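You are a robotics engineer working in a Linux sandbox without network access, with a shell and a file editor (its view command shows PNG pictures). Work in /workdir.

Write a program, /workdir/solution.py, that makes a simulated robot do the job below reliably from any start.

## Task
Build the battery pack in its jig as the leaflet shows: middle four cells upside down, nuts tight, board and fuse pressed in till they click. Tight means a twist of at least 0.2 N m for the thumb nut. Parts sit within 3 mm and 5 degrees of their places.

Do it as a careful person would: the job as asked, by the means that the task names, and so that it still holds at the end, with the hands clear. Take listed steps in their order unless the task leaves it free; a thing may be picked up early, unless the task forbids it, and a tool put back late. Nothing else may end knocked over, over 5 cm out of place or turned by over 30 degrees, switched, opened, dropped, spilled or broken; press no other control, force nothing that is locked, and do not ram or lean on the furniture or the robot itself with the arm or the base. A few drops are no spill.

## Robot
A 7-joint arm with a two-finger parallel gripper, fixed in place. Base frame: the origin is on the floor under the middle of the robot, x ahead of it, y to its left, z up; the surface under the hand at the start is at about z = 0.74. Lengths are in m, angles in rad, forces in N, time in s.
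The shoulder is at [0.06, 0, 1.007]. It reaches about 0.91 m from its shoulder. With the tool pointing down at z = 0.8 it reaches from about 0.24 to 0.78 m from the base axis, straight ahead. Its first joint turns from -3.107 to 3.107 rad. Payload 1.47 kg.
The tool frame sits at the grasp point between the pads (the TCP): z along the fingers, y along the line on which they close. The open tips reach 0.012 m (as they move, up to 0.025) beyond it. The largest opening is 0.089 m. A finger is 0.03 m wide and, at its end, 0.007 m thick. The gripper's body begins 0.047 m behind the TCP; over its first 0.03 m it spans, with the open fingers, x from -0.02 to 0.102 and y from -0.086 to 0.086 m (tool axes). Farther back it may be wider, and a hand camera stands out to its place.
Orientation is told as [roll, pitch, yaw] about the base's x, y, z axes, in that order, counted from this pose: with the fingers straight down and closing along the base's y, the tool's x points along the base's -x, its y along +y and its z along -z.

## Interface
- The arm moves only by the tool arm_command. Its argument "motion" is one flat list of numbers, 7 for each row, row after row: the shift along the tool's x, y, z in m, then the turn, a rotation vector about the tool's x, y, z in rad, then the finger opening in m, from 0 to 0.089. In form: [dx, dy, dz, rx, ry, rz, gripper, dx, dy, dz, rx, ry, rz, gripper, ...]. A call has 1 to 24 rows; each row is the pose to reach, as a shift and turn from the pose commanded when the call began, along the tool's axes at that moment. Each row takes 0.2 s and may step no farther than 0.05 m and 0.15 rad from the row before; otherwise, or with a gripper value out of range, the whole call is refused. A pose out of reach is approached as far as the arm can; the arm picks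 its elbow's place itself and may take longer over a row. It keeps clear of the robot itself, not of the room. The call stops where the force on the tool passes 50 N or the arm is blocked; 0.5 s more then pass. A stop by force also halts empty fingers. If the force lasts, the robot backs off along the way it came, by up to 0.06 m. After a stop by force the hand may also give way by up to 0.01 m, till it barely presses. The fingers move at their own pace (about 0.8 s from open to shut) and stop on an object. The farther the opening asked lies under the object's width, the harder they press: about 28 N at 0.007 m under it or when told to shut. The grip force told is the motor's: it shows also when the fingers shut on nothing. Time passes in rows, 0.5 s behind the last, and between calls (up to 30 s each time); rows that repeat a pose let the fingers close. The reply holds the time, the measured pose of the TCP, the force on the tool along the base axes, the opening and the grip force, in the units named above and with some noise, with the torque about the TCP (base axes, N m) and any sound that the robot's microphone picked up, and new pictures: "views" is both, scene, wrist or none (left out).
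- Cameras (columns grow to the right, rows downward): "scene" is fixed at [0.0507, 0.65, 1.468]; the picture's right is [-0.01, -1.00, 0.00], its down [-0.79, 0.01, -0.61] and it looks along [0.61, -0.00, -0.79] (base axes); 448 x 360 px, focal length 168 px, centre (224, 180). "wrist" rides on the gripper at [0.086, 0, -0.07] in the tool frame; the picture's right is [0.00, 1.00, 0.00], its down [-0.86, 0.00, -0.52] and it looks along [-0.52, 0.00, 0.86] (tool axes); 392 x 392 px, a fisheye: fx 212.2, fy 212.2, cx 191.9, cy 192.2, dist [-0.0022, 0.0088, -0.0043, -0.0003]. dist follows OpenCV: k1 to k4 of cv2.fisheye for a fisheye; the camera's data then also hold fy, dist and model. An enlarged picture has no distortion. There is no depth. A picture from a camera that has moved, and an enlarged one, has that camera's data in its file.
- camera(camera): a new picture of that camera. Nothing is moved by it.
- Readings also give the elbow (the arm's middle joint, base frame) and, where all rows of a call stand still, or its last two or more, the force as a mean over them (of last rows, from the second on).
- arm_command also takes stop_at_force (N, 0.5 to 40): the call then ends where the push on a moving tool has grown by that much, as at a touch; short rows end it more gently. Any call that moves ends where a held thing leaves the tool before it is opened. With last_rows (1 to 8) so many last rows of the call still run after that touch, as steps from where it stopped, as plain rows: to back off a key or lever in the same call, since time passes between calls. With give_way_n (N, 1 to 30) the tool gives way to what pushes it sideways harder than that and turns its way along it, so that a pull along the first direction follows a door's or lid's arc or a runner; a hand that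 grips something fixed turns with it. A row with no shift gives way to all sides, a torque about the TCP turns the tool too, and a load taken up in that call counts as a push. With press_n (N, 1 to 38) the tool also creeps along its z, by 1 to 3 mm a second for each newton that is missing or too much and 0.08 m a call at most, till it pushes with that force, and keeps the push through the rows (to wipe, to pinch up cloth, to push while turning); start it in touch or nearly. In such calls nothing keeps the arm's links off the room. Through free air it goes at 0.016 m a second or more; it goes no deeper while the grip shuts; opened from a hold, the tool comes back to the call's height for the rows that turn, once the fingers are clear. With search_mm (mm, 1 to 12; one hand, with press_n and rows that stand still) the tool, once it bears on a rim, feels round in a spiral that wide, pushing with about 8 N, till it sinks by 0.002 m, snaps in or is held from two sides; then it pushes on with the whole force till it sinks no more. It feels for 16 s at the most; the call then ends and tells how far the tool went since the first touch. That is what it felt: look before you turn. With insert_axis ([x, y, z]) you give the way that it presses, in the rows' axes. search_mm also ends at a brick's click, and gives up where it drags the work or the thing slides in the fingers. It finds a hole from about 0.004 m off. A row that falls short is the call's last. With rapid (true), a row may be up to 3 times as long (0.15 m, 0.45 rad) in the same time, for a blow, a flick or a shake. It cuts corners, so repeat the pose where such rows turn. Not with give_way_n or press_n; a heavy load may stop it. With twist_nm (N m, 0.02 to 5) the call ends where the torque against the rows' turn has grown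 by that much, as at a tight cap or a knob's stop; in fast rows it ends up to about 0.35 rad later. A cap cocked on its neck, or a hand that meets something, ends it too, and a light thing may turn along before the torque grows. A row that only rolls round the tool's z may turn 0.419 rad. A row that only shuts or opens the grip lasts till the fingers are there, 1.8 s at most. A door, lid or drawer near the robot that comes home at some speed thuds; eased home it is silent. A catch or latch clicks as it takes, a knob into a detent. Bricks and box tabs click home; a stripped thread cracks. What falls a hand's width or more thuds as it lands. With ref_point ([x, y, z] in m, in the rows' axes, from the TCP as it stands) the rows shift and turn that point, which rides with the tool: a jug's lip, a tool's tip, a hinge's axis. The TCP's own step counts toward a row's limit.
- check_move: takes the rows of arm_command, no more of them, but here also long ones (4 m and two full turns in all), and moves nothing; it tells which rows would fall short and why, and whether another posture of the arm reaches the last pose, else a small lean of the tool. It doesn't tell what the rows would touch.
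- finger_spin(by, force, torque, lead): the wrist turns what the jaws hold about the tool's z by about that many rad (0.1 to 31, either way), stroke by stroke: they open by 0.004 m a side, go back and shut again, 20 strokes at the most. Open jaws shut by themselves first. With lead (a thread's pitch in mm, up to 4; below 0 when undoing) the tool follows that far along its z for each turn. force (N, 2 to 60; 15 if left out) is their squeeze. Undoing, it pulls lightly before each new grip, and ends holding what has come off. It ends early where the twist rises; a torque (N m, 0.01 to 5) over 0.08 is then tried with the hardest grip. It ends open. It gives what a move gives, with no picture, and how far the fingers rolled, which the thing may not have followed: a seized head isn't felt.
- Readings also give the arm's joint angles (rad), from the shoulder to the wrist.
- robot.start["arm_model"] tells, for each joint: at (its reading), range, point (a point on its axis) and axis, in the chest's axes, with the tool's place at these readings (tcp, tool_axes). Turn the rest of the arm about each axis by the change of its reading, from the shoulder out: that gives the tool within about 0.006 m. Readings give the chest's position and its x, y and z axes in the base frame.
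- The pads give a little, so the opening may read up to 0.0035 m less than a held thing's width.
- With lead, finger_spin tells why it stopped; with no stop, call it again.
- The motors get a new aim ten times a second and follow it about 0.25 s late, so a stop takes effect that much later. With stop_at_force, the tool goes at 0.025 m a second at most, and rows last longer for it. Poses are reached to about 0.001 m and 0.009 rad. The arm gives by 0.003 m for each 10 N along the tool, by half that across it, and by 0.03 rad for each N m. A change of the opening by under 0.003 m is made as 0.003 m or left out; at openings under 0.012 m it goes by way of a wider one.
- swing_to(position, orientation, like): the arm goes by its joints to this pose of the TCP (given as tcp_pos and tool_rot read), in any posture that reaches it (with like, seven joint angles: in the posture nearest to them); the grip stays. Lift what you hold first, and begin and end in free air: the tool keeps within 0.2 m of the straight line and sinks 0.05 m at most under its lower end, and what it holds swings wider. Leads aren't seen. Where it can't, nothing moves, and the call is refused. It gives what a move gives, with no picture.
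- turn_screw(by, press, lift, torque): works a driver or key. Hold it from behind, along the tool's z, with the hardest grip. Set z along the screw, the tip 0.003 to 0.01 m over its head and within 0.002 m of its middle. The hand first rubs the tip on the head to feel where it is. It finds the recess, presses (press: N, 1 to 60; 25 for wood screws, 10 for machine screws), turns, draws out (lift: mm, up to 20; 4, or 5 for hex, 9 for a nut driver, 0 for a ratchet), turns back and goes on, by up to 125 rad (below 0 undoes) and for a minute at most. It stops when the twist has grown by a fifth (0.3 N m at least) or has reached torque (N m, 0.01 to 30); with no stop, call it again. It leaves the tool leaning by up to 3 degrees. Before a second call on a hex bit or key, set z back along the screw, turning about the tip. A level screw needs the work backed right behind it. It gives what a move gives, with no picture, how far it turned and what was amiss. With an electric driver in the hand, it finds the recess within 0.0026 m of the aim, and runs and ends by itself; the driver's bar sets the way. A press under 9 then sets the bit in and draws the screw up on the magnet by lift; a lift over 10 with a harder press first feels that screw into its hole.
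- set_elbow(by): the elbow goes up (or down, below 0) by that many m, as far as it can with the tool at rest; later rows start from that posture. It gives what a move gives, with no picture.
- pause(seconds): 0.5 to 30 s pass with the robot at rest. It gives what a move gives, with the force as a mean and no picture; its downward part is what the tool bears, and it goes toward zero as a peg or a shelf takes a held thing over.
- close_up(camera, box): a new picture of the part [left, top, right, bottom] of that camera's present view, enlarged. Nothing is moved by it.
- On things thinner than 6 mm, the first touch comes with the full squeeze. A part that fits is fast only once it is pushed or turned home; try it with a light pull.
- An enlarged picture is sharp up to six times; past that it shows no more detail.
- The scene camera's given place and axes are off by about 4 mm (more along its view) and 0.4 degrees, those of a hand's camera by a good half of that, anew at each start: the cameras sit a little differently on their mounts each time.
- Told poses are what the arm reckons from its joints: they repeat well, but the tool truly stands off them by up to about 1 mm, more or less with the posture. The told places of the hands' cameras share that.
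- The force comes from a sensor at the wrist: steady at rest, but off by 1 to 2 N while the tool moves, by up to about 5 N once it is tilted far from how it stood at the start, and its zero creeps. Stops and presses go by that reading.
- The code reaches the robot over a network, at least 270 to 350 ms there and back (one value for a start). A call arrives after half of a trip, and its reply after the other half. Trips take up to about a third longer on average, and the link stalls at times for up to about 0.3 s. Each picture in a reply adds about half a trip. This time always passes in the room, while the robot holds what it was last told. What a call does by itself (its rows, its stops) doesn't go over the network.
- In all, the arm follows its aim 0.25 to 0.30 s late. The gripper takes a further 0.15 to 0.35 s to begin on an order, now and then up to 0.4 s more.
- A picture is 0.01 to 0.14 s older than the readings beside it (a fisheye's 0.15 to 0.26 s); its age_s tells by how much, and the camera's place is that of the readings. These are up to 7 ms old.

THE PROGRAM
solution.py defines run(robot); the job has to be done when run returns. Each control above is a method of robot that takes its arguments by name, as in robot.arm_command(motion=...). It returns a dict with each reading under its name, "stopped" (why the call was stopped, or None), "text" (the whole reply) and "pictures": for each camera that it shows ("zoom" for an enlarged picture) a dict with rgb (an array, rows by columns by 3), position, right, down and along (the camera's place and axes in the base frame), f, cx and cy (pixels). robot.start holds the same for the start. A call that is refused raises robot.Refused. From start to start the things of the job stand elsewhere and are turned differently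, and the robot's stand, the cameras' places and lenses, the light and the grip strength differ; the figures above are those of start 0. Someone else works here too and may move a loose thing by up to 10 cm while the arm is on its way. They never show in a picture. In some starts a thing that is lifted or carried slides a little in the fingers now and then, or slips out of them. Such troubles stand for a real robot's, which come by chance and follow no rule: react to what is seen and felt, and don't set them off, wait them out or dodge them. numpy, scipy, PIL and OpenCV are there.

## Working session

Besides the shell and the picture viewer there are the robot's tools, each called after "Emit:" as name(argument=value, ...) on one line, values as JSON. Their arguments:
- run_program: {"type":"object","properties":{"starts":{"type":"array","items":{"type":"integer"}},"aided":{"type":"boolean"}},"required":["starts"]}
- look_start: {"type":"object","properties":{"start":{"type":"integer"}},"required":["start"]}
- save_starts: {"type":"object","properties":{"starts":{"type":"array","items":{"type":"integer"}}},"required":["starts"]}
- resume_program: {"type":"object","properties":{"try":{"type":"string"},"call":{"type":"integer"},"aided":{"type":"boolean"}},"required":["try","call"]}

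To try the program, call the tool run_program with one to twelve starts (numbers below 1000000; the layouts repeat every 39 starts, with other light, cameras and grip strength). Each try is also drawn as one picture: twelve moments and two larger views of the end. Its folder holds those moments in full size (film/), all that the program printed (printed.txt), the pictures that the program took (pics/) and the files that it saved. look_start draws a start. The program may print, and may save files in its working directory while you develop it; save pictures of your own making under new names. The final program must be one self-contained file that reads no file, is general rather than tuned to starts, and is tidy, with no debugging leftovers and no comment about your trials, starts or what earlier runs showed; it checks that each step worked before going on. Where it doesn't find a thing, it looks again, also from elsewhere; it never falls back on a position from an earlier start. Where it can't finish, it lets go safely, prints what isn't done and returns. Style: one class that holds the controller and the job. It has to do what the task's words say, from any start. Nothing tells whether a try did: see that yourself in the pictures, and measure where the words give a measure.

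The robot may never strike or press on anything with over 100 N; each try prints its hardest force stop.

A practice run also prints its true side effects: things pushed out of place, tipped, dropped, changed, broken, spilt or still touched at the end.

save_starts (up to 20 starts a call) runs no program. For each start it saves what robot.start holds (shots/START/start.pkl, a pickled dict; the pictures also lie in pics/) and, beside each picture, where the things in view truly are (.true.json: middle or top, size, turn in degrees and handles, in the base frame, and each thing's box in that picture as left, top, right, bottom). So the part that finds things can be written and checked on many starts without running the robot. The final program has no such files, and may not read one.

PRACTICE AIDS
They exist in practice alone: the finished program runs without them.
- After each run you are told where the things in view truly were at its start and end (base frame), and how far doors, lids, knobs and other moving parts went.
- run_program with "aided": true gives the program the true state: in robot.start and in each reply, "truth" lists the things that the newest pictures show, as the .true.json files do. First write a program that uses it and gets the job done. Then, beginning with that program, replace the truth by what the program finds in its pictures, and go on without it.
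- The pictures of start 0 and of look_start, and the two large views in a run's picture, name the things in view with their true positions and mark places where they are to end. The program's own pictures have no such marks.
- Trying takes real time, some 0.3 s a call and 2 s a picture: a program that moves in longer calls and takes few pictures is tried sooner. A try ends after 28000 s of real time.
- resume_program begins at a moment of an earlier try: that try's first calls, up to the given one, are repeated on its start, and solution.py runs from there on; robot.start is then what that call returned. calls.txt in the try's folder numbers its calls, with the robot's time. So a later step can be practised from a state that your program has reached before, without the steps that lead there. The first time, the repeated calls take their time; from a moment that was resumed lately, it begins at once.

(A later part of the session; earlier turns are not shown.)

Emit:
run_program(starts=[20,22,27,21], aided=true)

```text
start 20: the program ran to its end; ended at 1397 s after 617 calls; force stops 0; side effects: none; picture: runs/046_start20/film.png
truly, at the start (base frame, m): round cell middle [0.074, 0.611, 0.779], turned -85.0 degrees; round cell middle [0.115, 0.6, 0.779], turned -38.0 degrees; round cell middle [0.155, 0.589, 0.779], turned 9.0 degrees; round cell middle [0.196, 0.578, 0.779], turned -84.0 degrees; round cell middle [0.085, 0.652, 0.779], turned -37.0 degrees; round cell middle [0.126, 0.641, 0.779], turned 10.0 degrees; round cell middle [0.166, 0.629, 0.779], turned -83.0 degrees; round cell middle [0.207, 0.618, 0.779], turned -36.0 degrees; round cell middle [0.097, 0.692, 0.779], turned 11.0 degrees; round cell middle [0.137,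 0.681, 0.779], turned -82.0 degrees; round cell middle [0.177, 0.67, 0.779], turned -35.0 degrees; round cell middle [0.38, 0.508, 0.775], turned -63.0 degrees; upper cell holder middle [0.448, 0.039, 0.747], turned -47.0 degrees; long copper strip middle [0.215, 0.418, 0.75], turned 148.0 degrees; short copper strip middle [0.284, 0.314, 0.75], turned -14.0 degrees; clamp lid middle [0.443, 0.174, 0.76], turned -48.0 degrees
truly, at the end (base frame, m): upper cell holder middle [0.361, 0.418, 0.819], turned -45.0 degrees; long copper strip middle [0.344, 0.435, 0.834], turned -45.0 degrees; short copper strip middle [0.398, 0.381, 0.834], turned 135.0 degrees; clamp lid middle [0.362, 0.417, 0.829], turned -45.0 degrees; thumb nut middle [0.429, 0.349, 0.839], turned -19.0 degrees; thumb nut middle [0.293, 0.485, 0.839], turned 46.0 degrees; fused circuit board middle [0.371, 0.408, 0.841], turned -45.0 degrees; flat fuse middle [0.382, 0.397, 0.85], turned -45.0 degrees; lower cell holder middle [0.361, 0.417, 0.794], turned -45.0 degrees; leaflet middle [0.585, 0.575, 0.873], turned -50.0 degrees; lid rest middle [0.463, 0.152, 0.749], turned -48.0 degrees; twelve-well cell stand middle [0.146, 0.635, 0.751], turned -15.0 degrees
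[614] == end call 614 t 1395.8 cpu 63

start 22: the program ran to its end; ended at 1593 s after 734 calls; force stops 0; side effects: none; picture: runs/046_start22/film.png
truly, at the start (base frame, m): round cell middle [0.189, 0.543, 0.779], turned -119.0 degrees; round cell middle [0.217, 0.511, 0.779], turned -72.0 degrees; round cell middle [0.244, 0.48, 0.779], turned -25.0 degrees; round cell middle [0.272, 0.448, 0.779], turned -118.0 degrees; round cell middle [0.221, 0.571, 0.779], turned -71.0 degrees; round cell middle [0.248, 0.539, 0.779], turned -24.0 degrees; round cell middle [0.276, 0.507, 0.779], turned -117.0 degrees; round cell middle [0.304, 0.476, 0.779], turned -70.0 degrees; round cell middle [0.253, 0.598, 0.779], turned -23.0 degrees; round cell middle [0.28, 0.566, 0.779], turned -116.0 degrees; round cell middle [0.308, 0.535, 0.779], turned -69.0 degrees; round cell middle [0.335, 0.503, 0.779], turned -22.0 degrees; upper cell holder middle [0.489, 0.035, 0.747], turned -44.0 degrees; long copper strip middle [0.336, 0.293, 0.75], turned -126.0 degrees; short copper strip middle [0.259, 0.23, 0.75], turned -135.0 degrees; clamp lid middle [0.567, 0.12, 0.76], turned -36.0 degrees
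truly, at the end (base frame, m): round cell middle [0.467, 0.294, 0.789], turned -115.0 degrees; round cell middle [0.414, 0.347, 0.789], turned -32.0 degrees; round cell middle [0.45, 0.312, 0.789], turned -72.0 degrees; round cell middle [0.396, 0.364, 0.789], turned -120.0 degrees; round cell middle [0.485, 0.312, 0.789], turned -36.0 degrees; round cell middle [0.431, 0.329, 0.789], turned -10.0 degrees; round cell middle [0.379, 0.382, 0.789], turned -23.0 degrees; upper cell holder middle [0.432, 0.347, 0.819], turned -45.0 degrees; short copper strip middle [0.468, 0.311, 0.834], turned 135.0 degrees; clamp lid middle [0.433, 0.346, 0.829], turned -45.0 degrees; thumb nut middle [0.5, 0.279, 0.839], turned 56.0 degrees; thumb nut middle [0.364, 0.415, 0.839], turned 10.0 degrees; fused circuit board middle [0.442, 0.338, 0.841], turned -45.0 degrees; flat fuse middle [0.462, 0.321, 0.847], turned -38.0 degrees; lid rest middle [0.591, 0.102, 0.749], turned -36.0 degrees
[229] cell 7: the lying cell doesn't sit in the fingers as it should
[652] fuse: the fuse hasn't stayed in its place
[690] fuse: no fuse is to be seen
[728] fuse: no fuse is to be seen
[730] == end call 730 t 1592.3 cpu 97

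start 27: the program ran to its end; ended at 843 s after 453 calls; force stops 0; side effects: none; picture: runs/046_start27/film.png
truly, at the start (base frame, m): round cell middle [0.104, 0.627, 0.779], turned -119.0 degrees; round cell middle [0.132, 0.595, 0.779], turned -72.0 degrees; round cell middle [0.159, 0.563, 0.779], turned -25.0 degrees; round cell middle [0.186, 0.531, 0.779], turned -118.0 degrees; round cell middle [0.136, 0.654, 0.779], turned -71.0 degrees; round cell middle [0.164, 0.623, 0.779], turned -24.0 degrees; round cell middle [0.191, 0.591, 0.779], turned -117.0 degrees; round cell middle [0.218, 0.559, 0.779], turned -70.0 degrees; round cell middle [0.168, 0.682, 0.779], turned -23.0 degrees; round cell middle [0.196, 0.65, 0.779], turned -116.0 degrees; round cell middle [0.223, 0.618, 0.779], turned -69.0 degrees; round cell middle [0.25, 0.586, 0.779], turned -22.0 degrees; upper cell holder middle [0.482, 0.116, 0.747], turned -46.0 degrees; long copper strip middle [0.333, 0.333, 0.75], turned 157.0 degrees; short copper strip middle [0.404, 0.56, 0.75], turned 177.0 degrees; clamp lid middle [0.545, 0.208, 0.76], turned -38.0 degrees
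truly, at the end (base frame, m): round cell middle [0.465, 0.451, 0.773], turned 152.0 degrees; round cell middle [0.43, 0.435, 0.789], turned -12.0 degrees; round cell middle [0.378, 0.452, 0.789], turned -79.0 degrees; round cell middle [0.378, 0.488, 0.789], turned -30.0 degrees; round cell middle [0.449, 0.417, 0.789], turned -74.0 degrees; round cell middle [0.395, 0.435, 0.789], turned -101.0 degrees; round cell middle [0.395, 0.47, 0.789], turned 101.0 degrees; round cell middle [0.342, 0.488, 0.789], turned -85.0 degrees; round cell middle [0.413, 0.417, 0.789], turned -25.0 degrees; round cell middle [0.413, 0.453, 0.789], turned 40.0 degrees; round cell middle [0.36, 0.471, 0.789], turned -146.0 degrees; round cell middle [0.36, 0.506, 0.789], turned -139.0 degrees; upper cell holder middle [0.482, 0.116, 0.747], turned -46.0 degrees; long copper strip middle [0.333, 0.333, 0.75], turned 157.0 degrees; short copper strip middle [0.22, 0.379, 0.75], turned -180.0 degrees; clamp lid middle [0.545, 0.208, 0.76], turned -38.0 degrees
[261] cell 8: the lying cell slipped out of the fingers
[299] cell 9: the cell slipped out of the fingers
[372] cell 12: the cell slipped out of the fingers
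[414] cell 12: no cell is to be seen
[450] cell 12: no cell is to be seen
[452] == end call 452 t 842.0 cpu 69

start 21: the program ran to its end; ended at 1346 s after 571 calls; force stops 0; side effects: none; picture: runs/046_start21/film.png
truly, at the start (base frame, m): round cell middle [0.212, 0.57, 0.779], turned -112.0 degrees; round cell middle [0.243, 0.541, 0.779], turned -65.0 degrees; round cell middle [0.274, 0.513, 0.779], turned -18.0 degrees; round cell middle [0.305, 0.485, 0.779], turned -111.0 degrees; round cell middle [0.24, 0.601, 0.779], turned -64.0 degrees; round cell middle [0.271, 0.572, 0.779], turned -17.0 degrees; round cell middle [0.302, 0.544, 0.779], turned -110.0 degrees; round cell middle [0.333, 0.516, 0.779], turned -63.0 degrees; round cell middle [0.499, 0.662, 0.775], turned -118.0 degrees; round cell middle [0.299, 0.604, 0.779], turned -109.0 degrees; round cell middle [0.33, 0.575, 0.779], turned -62.0 degrees; round cell middle [0.361, 0.547, 0.779], turned -15.0 degrees; upper cell holder middle [0.64, 0.045, 0.747], turned -48.0 degrees; long copper strip middle [0.449, 0.325, 0.75], turned -136.0 degrees; short copper strip middle [0.552, 0.194, 0.75], turned 120.0 degrees; clamp lid middle [0.737, 0.106, 0.76], turned -45.0 degrees
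truly, at the end (base frame, m): upper cell holder middle [0.538, 0.382, 0.819], turned -45.0 degrees; long copper strip middle [0.52, 0.4, 0.834], turned 135.0 degrees; short copper strip middle [0.573, 0.346, 0.834], turned -45.0 degrees; clamp lid middle [0.537, 0.382, 0.829], turned -45.0 degrees; thumb nut middle [0.47, 0.45, 0.839], turned 3.0 degrees; thumb nut middle [0.606, 0.314, 0.839], turned 176.0 degrees; fused circuit board middle [0.546, 0.373, 0.841], turned -45.0 degrees; flat fuse middle [0.558, 0.362, 0.849], turned -45.0 degrees; lower cell holder middle [0.538, 0.382, 0.794], turned -45.0 degrees; leaflet middle [0.766, 0.559, 0.873], turned -45.0 degrees; twelve-well cell stand middle [0.287, 0.558, 0.751], turned -42.0 degrees
[569] == end call 569 t 1345.2 cpu 48
```

```bash
cd /workdir; ls; wc -l src/*; grep -n plug runs/046_start22/dbg.txt | tail -30; echo; grep -n plug runs/046_start20/dbg.txt | tail; echo;  grep -n plug runs/046_start21/dbg.txt | tail
```

```text
__pycache__
build.sh
cl.sh
dev
lg.sh
mk.py
mont.py
ov.py
pics
runs
shots
solution.py
src
start0
sum.sh
   236 src/1_geom.py
   304 src/2_parts.py
   319 src/3_vision.py
   264 src/4_arm.py
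   320 src/5_see.py
   603 src/6_job.py
   124 src/9_dev.py
  2170 total
72:   plug 0 settled [-0.29  0.02  9.01]
73:   plug 12 [-0.54 -0.56  5.24] [-2.6  1.3 10.2] False
74:   plug 15 [-0.48 -0.52  5.18] [-2.6  2.7 13.7] False
75:   plug 18 [-0.27 -0.48  5.13] [-3.   2.8 16.4] False
76:   plug 21 [-0.13 -0.27  5.03] [-3.6  2.8 19.3] False
77:   plug 24 [-0.03  0.28  4.16] [-3.2  4.9 22.6] False
78:   plug 27 [0.79 0.38 3.25] [-2.6  6.8 25.1] False
79:   plug 30 [0.72 0.35 1.55] [-2.2  7.5 23.7] False
80:   plug eased [0.79 0.5  1.48] [-0.6  1.2  7.9] False

66:   plug 0 settled [ 0.02 -0.24  9.43]
67:   plug 12 [ 0.29 -0.51  4.8 ] [ 0.2 -0.1  9.6] False
68:   plug 15 [ 0.31 -0.44  4.38] [ 0.3  1.8 13.4] False
70:   plug 18 [ 0.36 -0.31  0.  ] [-0.8 -0.3  9.6] True
71:   plug eased [ 0.3  -0.13 -0.05] [ 0.2 -1.5  7.6] True

67:   plug 0 settled [ 0.26 -0.1   9.7 ]
68:   plug 12 [ 0.17 -0.58  4.87] [ 0.4 -0.2 10.7] False
69:   plug 15 [ 0.17 -0.6   4.57] [-0.3  0.7 13.7] False
70:   plug 18 [ 0.2  -0.38  3.3 ] [-0.3 -0.4 15.8] False
71:   plug 21 [ 0.13 -0.52  2.9 ] [-1.1  0.7 19.1] False
73:   plug 24 [ 0.67 -0.32 -0.93] [-0.9  0.2 16.5] True
74:   plug eased [ 0.72 -0.35 -0.88] [-0.8 -2.1  6.3] True
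```

```bash
cd /workdir; cat src/6_job.py
```

```text
    # ------------------------------------------------------------ handling

    def find(self, *parts):
        """The loose things of these kinds, the surest first; looks round if none is beyond doubt."""
        for search in range(3):
            known = [thing for part in parts for thing in sorted(self.loose(part), key=lambda thing: -thing.score)]
            known.sort(key=lambda thing: thing.doubts)
            if known and known[0].doubts <= search + 1:
                return [thing for thing in known if thing.doubts == known[0].doubts]
            if search < 2:
                self.grip(OPEN)
                self.survey(wide=search > 0)
        raise RuntimeError(f"no {parts[0].name} is to be seen")

    def confirm(self, thing):
        """Makes sure from where the hand is that a thing lies where the map has it, and measures it."""
        self.look()
        if not any(other is thing for other in self.things):
            raise RuntimeError(f"the {thing.part.name} isn't where it was")
        if not self.measure(thing):
            thing.doubts += 1
            self.lost = thing
            raise RuntimeError(f"the {thing.part.name} doesn't look like one from near by")

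    def inspect(self, thing):
        """Goes to look at a thing from above."""
        self.opening = max(self.opening, 0.05)
        self.travel(self.viewpoints(apply(thing.pose, thing.part.corners.mean(0)), 0.22)[0])
        self.confirm(thing)

    def take(self, thing, grasps):
        """Picks a thing up. Tells whether there was room for one of these grasps."""
        for looks in range(5):
            way = next(self.ways_to_take(thing, grasps), None)
            if way is None:
                return False
            tool = way[0] @ way[1].tool
            if looks and apart(self.aim, tool) < 0.015 and angle_between(self.aim, tool) < 0.3:
                self.seize(thing, *way)
                self.rise()
                return True
            self.opening = max(self.opening, 0.05)
            self.travel(raised(tool, HOVER))
            self.confirm(thing)
        raise RuntimeError(f"the {thing.part.name} doesn't stay put")

    def seize(self, thing, T, grasp, spare):
        """Comes down on a thing at the pose T from just over it, grips it and lifts it a little."""
        tool, self.opening = T @ grasp.tool, grasp.width + spare
        over = raised(tool, HOVER)
        self.follow(self.line(self.aim, over, 0.03) + self.line(over, raised(tool, 0.03), 0.008))
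        if self.feel(tool) > 0.002 and self.feel(tool, 3) > 0.002:
            self.shunned.append(tool)
            self.move(raised(self.aim, HOVER))
            raise RuntimeError(f"the fingers met something on their way down to the {thing.part.name}")
        self.grip(grasp.width - 0.012)
        if self.is_empty(grasp) or self.gap > grasp.width + 0.003:
            self.grip(grasp.width + spare)
            self.move(raised(self.aim, HOVER))
            raise RuntimeError(f"the fingers didn't close on the {thing.part.name}")
        centred = grasp.tool @ twist(-untwist(inv(self.tool) @ tool) * [1, 0, 1, 0, 1, 0])
        self.held, self.grasp = thing, SimpleNamespace(tool=centred, width=grasp.width)
        thing.in_pack = False
        self.move(raised(self.aim, 0.025), 0.008)

    def retake(self, thing, way):
        """Picks up a thing that has just been measured."""
        self.travel(raised(way[0] @ way[1].tool, HOVER))
        self.seize(thing, *way)
        self.rise()

    def let_go(self, spare=0.01):
        """Opens the fingers a little and draws them up off the thing."""
        thing, self.held = self.held, None
        self.grip(self.grasp.width + spare)
        across = self.aim[:3, 1]
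        self.move(pose(*0.02 * ([0, 0, 1] - across * across[2])) @ self.aim, 0.01)
        return thing

    def set_down(self, part, then=()):
        """Sets the held thing on a free spot of the mat as this part.

        There a grasp of then is to fit it, or else a rough one, with which it can be moved on.
        """
        for _ in range(4):
            T = next(chain(self.places_for(part, then), self.places_for(part, part.rough)), None)
            if T is None:
                break
            self.travel(raised(T @ self.grasp.tool, HOVER))
            self.look()
            self.check_hold()
            tool = self.just_over(T)
            if self.has_room(tool, self.grasp.width, 0.01) and self.has_berth(self.held, T, 0.009):
                self.move(raised(tool, 0.028))
                if self.feel(raised(tool, -0.005), 3, 0.002) < 0.01:
                    thing = self.let_go()
                    thing.part, thing.pose, thing.doubts = part, T, 0
                    return thing
                self.move(raised(tool, HOVER))
            self.avoided.append(T[:2, 3])
        raise RuntimeError(f"there is no free spot for the {part.name}")

    def just_over(self, T):
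        """The tool's pose that holds its load just over a pose on the mat, with the fingers clear of the mat."""
        tool = T @ self.grasp.tool
        return raised(tool, 0.002 + max(0, TABLE - apply(tool, hand_skin(self.grasp.width)[0])[:, 2].min()))

    def has_berth(self, thing, T, margin):
        """Whether a thing at this pose on the mat keeps this far from the others."""
        return self.room(apply(raised(T, margin + MM), thing.part.skin), thing) > margin

    def places_for(self, part, then):
        corners = apply(part.rest, part.corners)
        for margin in (0.012, 0.002):
            for spot in self.free_spots(np.abs(corners[:, :2]).max(0).min() + 2 * margin):
                poses = [pose(*spot, TABLE, yaw) @ part.rest for yaw in turns(12)]
                for T in sorted(poses, key=lambda T: angle_between(T @ self.grasp.tool, self.aim)):
                    tools = [self.just_over(T)] + [T @ grasp.tool for grasp in then[:1]]
                    if self.is_mat(apply(T, part.skin)) and self.has_berth(self.held, T, 0.01 + margin) and all(
                            self.has_room(tool, grasp.width, SPARE + margin) and self.reaches(tool)
                            for tool, grasp in zip(tools, [self.grasp, *then])):
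                        yield T

    def is_mat(self, points):
        return self.mat[self.on_map(points[:, :2])].mean() > 0.9

    def ways_to_shove(self, thing):
        """Poses of the fingertips behind a thing, and shifts after which the hand can take it."""
        points = apply(thing.pose, thing.part.skin)
        foot = np.r_[points[:, :2].mean(0), max(points[:, 2].min(), TABLE)]
        out = foot[:2] - self.arm.points[0, :2]
        walls = [wall for wall in self.things
                 if wall is not thing and distance_to(wall.part.solids[0], apply(inv(wall.pose), points)).min() < 0.03]
        headings = [yaw_of(wall.pose) + turn for wall in walls for turn in turns(4)]
        headings += [np.arctan2(out[1], out[0]) + turn for turn in sorted(wrap(turns(24)), key=abs)]
        for length, heading in product((0.03, 0.07, 0.13, 0.2), headings):
            back, side = pose(yaw=heading)[:3, :2].T
            shifts = [pose(*-back * way) for way in np.linspace(0, length, 7)]
            if not (all(self.has_berth(thing, shift @ thing.pose, 0.0001) for shift in shifts[2:])
                    and self.is_mat(apply(shifts[-1], points))):
                continue
            behind = foot + back * (((points - foot) @ back).max() + 0.005)
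            tools = (fingertips_at(behind + side * aside * MM + back * 0.004 * np.tan(np.radians(tilt)), heading, tilt)
                     for aside in (0, 4, -4, 8, -8, 12, -12) for tilt in (10, 30, 45, 55))
            tool = next((tool for tool in tools if all(self.has_room(raised(shift @ tool, 0.002), RAKE, 0, thing)
                                                       for shift in shifts) and self.reaches(tool)), None)
            if tool is not None and any(self.ways_to_take(thing, thing.part.grasps + thing.part.rough, shifts[-1])):
                yield tool, shifts[-1]

    def shove(self, thing):
        """Pushes a thing over the mat with the fingertips, to where the hand can take it."""
        way = None if thing.part is CELL else next(self.ways_to_shove(thing), None)
        if way is None:
            thing.doubts = max(thing.doubts, 1)
            raise RuntimeError(f"there is no room to take the {thing.part.name}")
        tool, shift = way
        self.grip(RAKE)
        self.travel(raised(tool, 0.025))
        if self.feel(raised(tool, -0.003), 3, 0.002) < 0.005:
            start = raised(self.aim, 0.002)
            self.follow([start, start])
            self.follow(self.line(start, shift @ start, 0.004), stop_at_force=8)
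            thing.pose = pose(*(self.tool - start)[:2, 3] * 0.85) @ thing.pose
        else:
            self.shunned.append(tool)
        self.move(self.aim @ pose(z=-0.03), 0.01)
        self.inspect(thing)

    def topple(self, fuse, face):
        """Tips a fuse that stands on the mat over its face. Tells whether the fingertips had room for that."""
        for side, turn in product((1, -1), turns(4)):
            way = side * face[:2] / norm(face[:2])
            tool = fingertips_at(np.r_[fuse.pose[:2, 3], TABLE + 0.009], np.arctan2(way[1], way[0]) + turn)
            start, end, beyond = (pose(*way * length) @ tool for length in (-0.026, 0.002, 0.025))
            if self.reaches(start) and all(self.has_room(raised(T, -0.006), 0, 0) for T in (start, tool, beyond)):
                self.grip(0)
                self.travel(raised(start, 0.03))
                self.feel(start, 3)
                self.follow(self.line(self.aim, end, 0.004), stop_at_force=4)
                return True
        return False

    def lay_flat(self, fuse):
        """Sees to a fuse that doesn't lie flat on the mat: topples it, or else carries it to a free spot."""
        axes = self.measure_tumbled(fuse)
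        if axes is None:
            return
        if not (abs(axes[0, 2]) < 0.2 and fuse.pose[2, 3] < TABLE + 0.012 and self.topple(fuse, axes[0])):
            heights = np.arange(-4, np.abs(axes[:, 2]) @ FUSE_BODY / MM - 1)
            grasps = (grasp for height, aside in product(heights, (0, 0.002, -0.002))
                      for axis, width in zip(axes, (5, 19)) if abs(axis[2]) < 0.65
                      for grasp in top_grasps(width, height, (0, 4, -4), leans=TILTS + FAR[:1], deep=4,
                                              frame=pose(yaw=np.arctan2(-axis[0], axis[1])) @ pose(y=aside)))
            way = next(self.ways_to_take(fuse, grasps), None)
            if way is None:
                raise RuntimeError("there is no room to take the fuse")
            self.retake(fuse, way)
            self.set_down(TUMBLED)
        self.forget(fuse)
        self.opening = 0.05
        self.move(raised(self.aim, HOVER))
        self.look()

    def put_aside(self, thing, then=()):
        """Moves a thing, with any grasp, to a free spot where a grasp of then fits it."""
        for tries in range(4):
            if self.take(thing, thing.part.rough + thing.part.grasps):
                return self.set_down(thing.part, then)
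            (self.shove if tries else self.inspect)(thing)
        raise RuntimeError(f"there is no room to take the {thing.part.name}")

    def retrieve(self):
        """Looks for the thing that has slipped or looks odd. Where it has fallen onto others, it is set on the mat."""
        part = {CELL.name: LYING_CELL, NUT.name: NUT}.get(self.lost.part.name, self.lost.part)
        thing = self.find_perched(part, self.lost.pose)
        way = thing and next(self.ways_to_take(thing, part.rough + part.grasps), None)
        if way:
            self.retake(thing, way)
            self.set_down(part)
        self.lost = None

    def rider_on(self, carrier):
        """A loose thing that lies on this one, if there is any."""
        middle, half, _ = carrier.part.solids[0]
        for thing in sorted(self.things, key=lambda thing: thing.doubts):
            aside = np.abs(apply(inv(carrier.pose), thing.pose[:3, 3]) - middle) - half
            if (self.is_loose(thing) and thing.part not in (*FIXED, carrier.part) and thing.doubts < 2
                    and thing.pose[2, 3] > carrier.pose[2, 3] + 0.003 and aside[:2].max() < 0.005):
                return thing
        return None

    def fetch(self, thing, grasps):
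        """Takes a thing with one of these grasps; where none fits, it first moves it to a free spot."""
        for _ in range(5 if thing.part in CARRIERS else 0):
            self.inspect(thing)
            rider = self.rider_on(thing)
            if rider is None:
                break
            (self.lay_flat if rider.part in (FUSE, TUMBLED) else self.put_aside)(rider)
        if not self.take(thing, grasps):
            self.put_aside(thing, grasps)
            if not self.take(thing, grasps):
                raise RuntimeError(f"there is no room to take the {thing.part.name}")

    # ------------------------------------------------------------ putting parts into the pack

    def placed(self, part, near=None):
        """The thing of this kind that is in the pack (near a pose), if there is one."""
        return next((thing for thing in self.things if thing.part is part and thing.in_pack
                     and (near is None or apart(thing.pose, near) < 0.01)), None)

    def seat(self, x, y, z, base=None):
        """A pose over the jig (mm), in line with a part that is in the pack, if one is given."""
        T = self.placed(base).pose if base else self.jig.pose
        return pose(*T[:2, 3], self.jig.pose[2, 3], yaw_of(T)) @ pose(x * MM, y * MM, z * MM)

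    def way_in(self, target, most=0.02):
        """The pose of the held part in the pack, and how far over it, under most, the fingers have to let go."""
        ways = []
        for T in self.equals(self.held.part, target):
            tool = T @ self.grasp.tool
            if self.reaches(tool):
                drop = next((drop for drop in np.arange(0, most, MM)
                             if self.has_room(raised(tool, drop), self.grasp.width, 0.006)), None)
                if drop is not None:
                    ways.append((drop + 0.001 * abs(posture(self.arm, tool)[6]), len(ways), T, drop))
        if not ways:
            raise RuntimeError(f"there is no way to put the {self.held.part.name} in")
        return min(ways)[2:]

    def bears(self, way, force):
        """Presses with this force at most, and takes the load off. Tells whether the tool sank by less than way."""
        level = self.tool[2, 3] - way
        self.push(force, way + MM)
        borne = self.tool[2, 3] > level
        self.push(0)
        return borne

    def hold_over(self, target, height):
        """Brings the held part to this height over a pose, as it is seen to sit in the fingers."""
        for looks in range(3):
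            hover = raised(target @ self.grasp.tool, height)
            if looks and norm(hover[:3, 3] - self.aim[:3, 3]) < 0.003 and angle_between(hover, self.aim) < 0.03:
                break
            self.travel(hover)
            if not self.check_hold():
                raise RuntimeError(f"the {self.held.part.name} doesn't sit in the fingers as it should")

    def insert(self, target, depth, within=0.00035):
        """Lowers the held part to a pose, where it could be stopped at depth over it by a rim.

        Where it is stopped, it is tried a little to each side. Gives the pose that the part is to have.
        """
        name, (target, drop) = self.held.part.name, self.way_in(target)
        self.hold_over(target, depth + 0.008)
        goal, slack = raised(target @ self.grasp.tool, drop), min(0.003, max(depth / 2, 0.002))
        self.settle(raised(goal, depth + 0.006 - drop), within)
        goal = raised(self.aim, goal[2, 3] - self.aim[2, 3])
        for x, y in PROBES:
            tried = pose(*self.jig.pose[:3, :3] @ [x * MM, y * MM, 0]) @ goal
            if x or y:
                over = raised(tried, self.tool[2, 3] - goal[2, 3] + 0.005)
                self.follow([raised(self.aim, 0.005), over])
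            short = self.feel(tried, 5, 0.003 if depth > 0.01 else 0.0015)
            print('   insert', name, 'drop', drop, 'probe', x, y, 'short', round(short, 4))  #DBG
            if short < slack or not self.bears(short - slack, 8):
                return target
        self.move(raised(goal, depth + 0.01), 0.008)
        raise RuntimeError(f"the {name} doesn't go in")

    def plug(self, seat):
        """Pushes the held fuse into its socket, lined up with it by sight. Gives its pose there.

        As the small grip may slip before the fuse clicks, it is pushed only till the springs hold it.
        """
        seat = self.way_in(seat, 0.004)[0]
        self.hold_over(seat, 0.0145)
        for aside in (0, 0.8, -0.8):
            seen = self.find_socket(seat) @ pose(aside * MM)
            goal = seen @ self.grasp.tool
            self.settle(raised(goal, 0.0095), 0.0003)
            print('   plug', aside, 'settled', (apply(inv(seen), self.held.pose[:3, 3]) / MM).round(2))  #DBG
            height = 0.003 + self.feel(raised(self.aim, -0.0065), 3, 0.0015)
            for force in range(12, 31, 3):
                self.push(force, height - 0.002, goal)
                height = self.tool[2, 3] - goal[2, 3]
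                print('   plug', force, (apply(inv(seen), self.held.pose[:3, 3]) / MM).round(2), ((self.force - self.idle) @ seen[:3, :3]).round(1), self.clicked)  #DBG
                if self.clicked or not 0.002 < height < 0.006:
                    break
            self.push(6)
            print('   plug eased', (apply(inv(seen), self.held.pose[:3, 3]) / MM).round(2), ((self.force - self.idle) @ seen[:3, :3]).round(1), self.clicked)  #DBG
            if height < 0.006:
                return seat if self.clicked else raised(seat, 0.003)
            self.follow([raised(self.aim, 0.005)])
            self.move(raised(goal, 0.0145))
        raise RuntimeError("the fuse doesn't go in")

    def leave(self, target):
        """Lets go of a part in the pack. Tells whether it then sits at its place."""
        thing = self.let_go(0.006)
        thing.pose, thing.in_pack, self.opening = target, True, max(self.opening, 0.05)
        self.move(raised(self.aim, 0.04))
        return self.sits(thing, target)

    def put_in(self, target, depth, within=0.00035):
        """Puts the held part at its place; where it comes to lie askew, it takes it and tries again."""
        thing = self.held
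        for _ in range(3):
            seat = self.insert(target, depth, within)
            if self.leave(seat) or self.sits_as_seen_from_above(thing, seat):
                return
            if thing.score < SEEN:
                self.forget(thing)
                break
            way = next(self.ways_to_take(thing, [self.grasp] + thing.part.grasps), None)
            if way is None:
                break
            self.retake(thing, way)
        raise RuntimeError(f"the {thing.part.name} doesn't sit at its place")

    def press_home(self):
        """Pushes harder and harder till a click is heard; then takes the load off."""
        start = self.tool
        for force in (12, 23, 34, 45):
            self.push(force, over=start)
            print('   push', force, self.tool[:3, 3], self.force, self.clicked)  #DBG
            if self.clicked:
                break
        self.push(0)

    def press_on(self, part, seat):
        """Presses a part home with the fingertips. Tells whether they met it where it should be."""
        top = max((middle + [0, 0, half[2]] for middle, half, _ in part.solids), key=lambda point: point[2])
        tools = [fingertips_at(apply(seat, top), yaw_of(seat) + turn) for turn in turns(4)]
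        tool = next((tool for tool in tools if self.reaches(tool)), tools[0])
        self.grip(0)
        self.travel(raised(tool, 0.02))
        met = 0.002 < self.feel(raised(tool, -0.004), 3, 0.002) < 0.012
        print('   fingertips', round((self.tool - tool)[2, 3], 4))  #DBG
        if met:
            self.press_home()
        self.move(raised(self.aim, 0.03))
        self.grip(0.05)
        self.move(raised(self.aim, 0.03))
        return met

    def click_home(self, thing, seat):
        """Makes sure that a part in the pack has clicked and sits; if not, it is pressed home."""
        seat = min(self.equals(thing.part, seat), key=lambda T: angle_between(T, thing.pose))
        left = thing.pose
        if self.clicked and self.is_seated(thing, seat):
            return
        if thing.score < SEEN:
            self.sits_as_seen_from_above(thing, left)
        if thing.score < SEEN or not self.press_on(thing.part, seat):
            self.forget(thing)
            raise RuntimeError(f"the {thing.part.name} hasn't stayed in its place")
        if not (self.clicked and self.is_seated(thing, seat)):
            raise RuntimeError(f"the {thing.part.name} hasn't clicked home")

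    # ------------------------------------------------------------ the steps

    def get_ready(self):
        self.find_jig()
        self.calibrate()
        self.survey()
        self.build([("making room", self.clear_round_jig)])

    def clear_round_jig(self):
        """Moves a strip away from the jig where the pack, once it has grown, would be in the hand's way."""
        for thing in self.loose(LONG_STRIP) + self.loose(SHORT_STRIP):
            with self.pack_foreseen():
                cramped = not any(self.ways_to_take(thing, thing.part.grasps))
            if cramped and not thing.doubts and self.take(thing, thing.part.grasps + thing.part.rough):
                with self.pack_foreseen():
                    self.set_down(thing.part, thing.part.grasps)

    @contextmanager
    def pack_foreseen(self):
        pack = self.add(PACK, self.jig.pose)
        try:
            yield
        finally:
            self.forget(pack)

    def next_cell(self, grasps):
        """A cell to go on with: one that lies, else one that stands outside the tray, else any."""
        cells = sorted(self.find(CELL, LYING_CELL), key=lambda cell: (
            cell.part is CELL, cell.pose[2, 3] > TABLE + 0.002, apart(cell.pose, self.jig.pose)))
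        handy = (cell for cell in cells if cell.part is cells[0].part
                 and any(self.ways_to_take(cell, grasps if cell.part is CELL else cell.part.rough)))
        return next(handy, cells[0])

    def set_cell(self, x, y):
        """Sets a cell in. One that goes upside down is first laid down and then taken by its other end."""
        turned = abs(x) < 25
        cell = self.next_cell(PLUS_END if turned else CELL.grasps)
        if cell.part is CELL and turned:
            self.fetch(cell, PLUS_END)
            self.set_down(LYING_CELL, MINUS_END)
        if cell.part is LYING_CELL:
            self.fetch(cell, MINUS_END if turned else PLUS_END)
        else:
            self.fetch(cell, CELL.grasps)
        self.put_in(self.seat(x, y, 6) @ (UPSIDE_DOWN if turned else np.eye(4)), 0.07, 0.001)

    def set_part(self, part, x, z, depth, base=None):
        self.fetch(self.find(part)[0], part.grasps)
        self.put_in(self.seat(x, 0, z, base), depth)

    def upright_nut(self):
        """A nut that stands on its hub; one that doesn't is turned over, by a quarter at a time."""
        nut = self.find(NUT)[0]
        for _ in range(5):
            self.inspect(nut)
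            if nut.part is NUT:
                return nut
            turned = NUT if nut.part is NUT_ON_EDGE else NUT_ON_EDGE
            self.fetch(nut, nut.part.grasps)
            self.set_down(turned, turned.grasps)
        raise RuntimeError("a nut doesn't come to stand on its hub")

    def set_nut(self, x):
        """Starts a nut on its stud, if there is none yet, and runs it down till it is tight."""
        seat = self.seat(x, 0, 83)
        nut = self.placed(NUT, seat)
        if nut:
            way = next(self.ways_to_take(nut, NUT.grasps), None)
            if way is None:
                raise RuntimeError("there is no room for the fingers round a nut")
            self.opening = way[1].width + way[2]
            self.travel(raised(way[0] @ way[1].tool, 0.02))
            self.feel(way[0] @ way[1].tool)
        else:
            self.fetch(self.upright_nut(), NUT.grasps)
            self.insert(raised(seat, 0.0065), 0.0035)
            if self.tool[2, 2] > -np.cos(0.04):
                raise RuntimeError("the nut has tilted in the fingers")
            self.follow([self.aim @ pose(yaw=0.3 * k) for k in range(1, 8)], press_n=5, twist_nm=0.15)
            nut, self.held = self.held, None
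            nut.in_pack = True
        tight = self.tighten(nut, seat)
        self.opening = 0.05
        self.move(raised(self.aim, HOVER), 0.015)
        if not (tight and self.sits(nut, seat)):
            raise RuntimeError("a nut isn't tight on the lid")

    def tighten(self, nut, seat):
        """Turns the nut between the fingers till it is tight. Tells whether it came tight."""
        axis, home = self.tool[:2, 3], (seat @ NUT.grasps[0].tool)[2, 3]
        for _ in range(6):
            reply = self.call("finger_spin", by=31, lead=1.0, torque=TIGHT)
            self.aim, self.opening = self.tool, self.gap
            nut.pose = raised(seat, max(0, self.tool[2, 3] - home))
            if self.gap < 0.028:
                self.forget(nut)
                break
            slipped_at = re.search(r"about ([\d.]+) N m", reply["stopped"] or "")
            if "rose to the torque" in (reply["stopped"] or "") or (slipped_at and float(slipped_at[1]) > 0.75 * TIGHT):
                return True
            if self.tool[2, 3] < home - 0.002:
                break
            self.settle(tool_pose(*axis, self.tool[2, 3], heading_of(self.tool)), 0.0006)
        return False

    def set_board(self):
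        """Presses the board in. It clicks only in line with the lid; if it hasn't, it is put in anew."""
        lid, board = self.placed(LID), self.placed(BOARD)
        if not board:
            self.fetch(self.find(BOARD)[0], BOARD.grasps)
        elif not self.clicked:
            self.sits_as_seen_from_above(lid, lid.pose)
            self.take(board, BOARD.grasps)
        seat = self.seat(12.5, 0, 83.3, LID)
        if self.held:
            self.clicked = False
            seat = raised(self.insert(raised(seat, 0.004), 0.009), -0.004)
            self.press_home()
            self.leave(seat)
        self.click_home(self.placed(BOARD), seat)

    def flat_fuse(self):
        """The fuse, once it lies flat on the mat."""
        for _ in range(6):
            fuse = self.find(FUSE, TUMBLED)[0]
            if fuse.part is FUSE and not fuse.doubts and fuse.pose[2, 3] < TABLE + 0.006:
                return fuse
            self.lay_flat(fuse)
        raise RuntimeError("the fuse doesn't come to lie flat")

    def set_fuse(self):
        seat = self.seat(16, 0, 91.6, BOARD)
        if not self.placed(FUSE):
            self.fetch(self.flat_fuse(), FUSE.grasps)
            self.clicked = False
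            self.leave(self.plug(seat))
        self.click_home(self.placed(FUSE), seat)

    def steps(self):
        return [("finding the jig and the parts", self.get_ready),
                *[(f"cell {k + 1}", self.set_cell, x, y) for k, (x, y) in enumerate(POCKETS)],
                ("upper cell holder", self.set_part, UPPER, 0, 64, 0.030),
                ("long strip", self.set_part, LONG_STRIP, -25.4, 76, 0.003, UPPER),
                ("short strip", self.set_part, SHORT_STRIP, 50.4, 76, 0.003, UPPER),
                ("lid", self.set_part, LID, 0, 78, 0.019),
                ("first nut", self.set_nut, STUDS[0]),
                ("second nut", self.set_nut, STUDS[1]),
                ("tightening the first nut again", self.set_nut, STUDS[0]),
                ("circuit board", self.set_board),
                ("fuse", self.set_fuse)]

    def recover(self):
        """Frees the hand after a step went wrong, and looks at what is there."""
        if not self.held and self.opening < self.gap - 0.002:
            self.grip(self.gap + 0.008)
        self.rise()
        if self.held:
            self.check_hold()
            self.set_down(self.held.part)
            self.rise()
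        self.grip(OPEN)
        self.look()
        if self.lost:
            self.retrieve()

    def give_up(self):
        """Lets go safely: on a free spot, or else on whatever lies below."""
        with suppress(RuntimeError):
            self.recover()
        with suppress(RuntimeError):
            if self.held:
                self.feel(raised(self.aim, TABLE - self.body(self.aim)[:, 2].min()), 3)
                self.let_go()

    def build(self, steps):
        """Does the steps in their order. Gives the names of those that aren't done."""
        for done, (name, step, *arguments) in enumerate(steps):
            for attempt in range(ATTEMPTS):
                if attempt % 4 == 0:
                    self.shunned.clear()
                try:
                    if attempt:
                        self.recover()
                    step(*arguments)
                    break
                except (RuntimeError, ValueError) as trouble:
                    print(f"{name}: {trouble}")
            else:
                self.give_up()
                return [name for name, *_ in steps[done:]]
        return []

    def work(self):
        undone = self.build(self.steps())
        with suppress(RuntimeError):
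            self.rise()
            self.move(raised(self.aim, HOVER))
        print("Not done: " + ", ".join(undone) if undone else "The pack is built.")


def run(robot):
    PackBuilder(robot).work()
```

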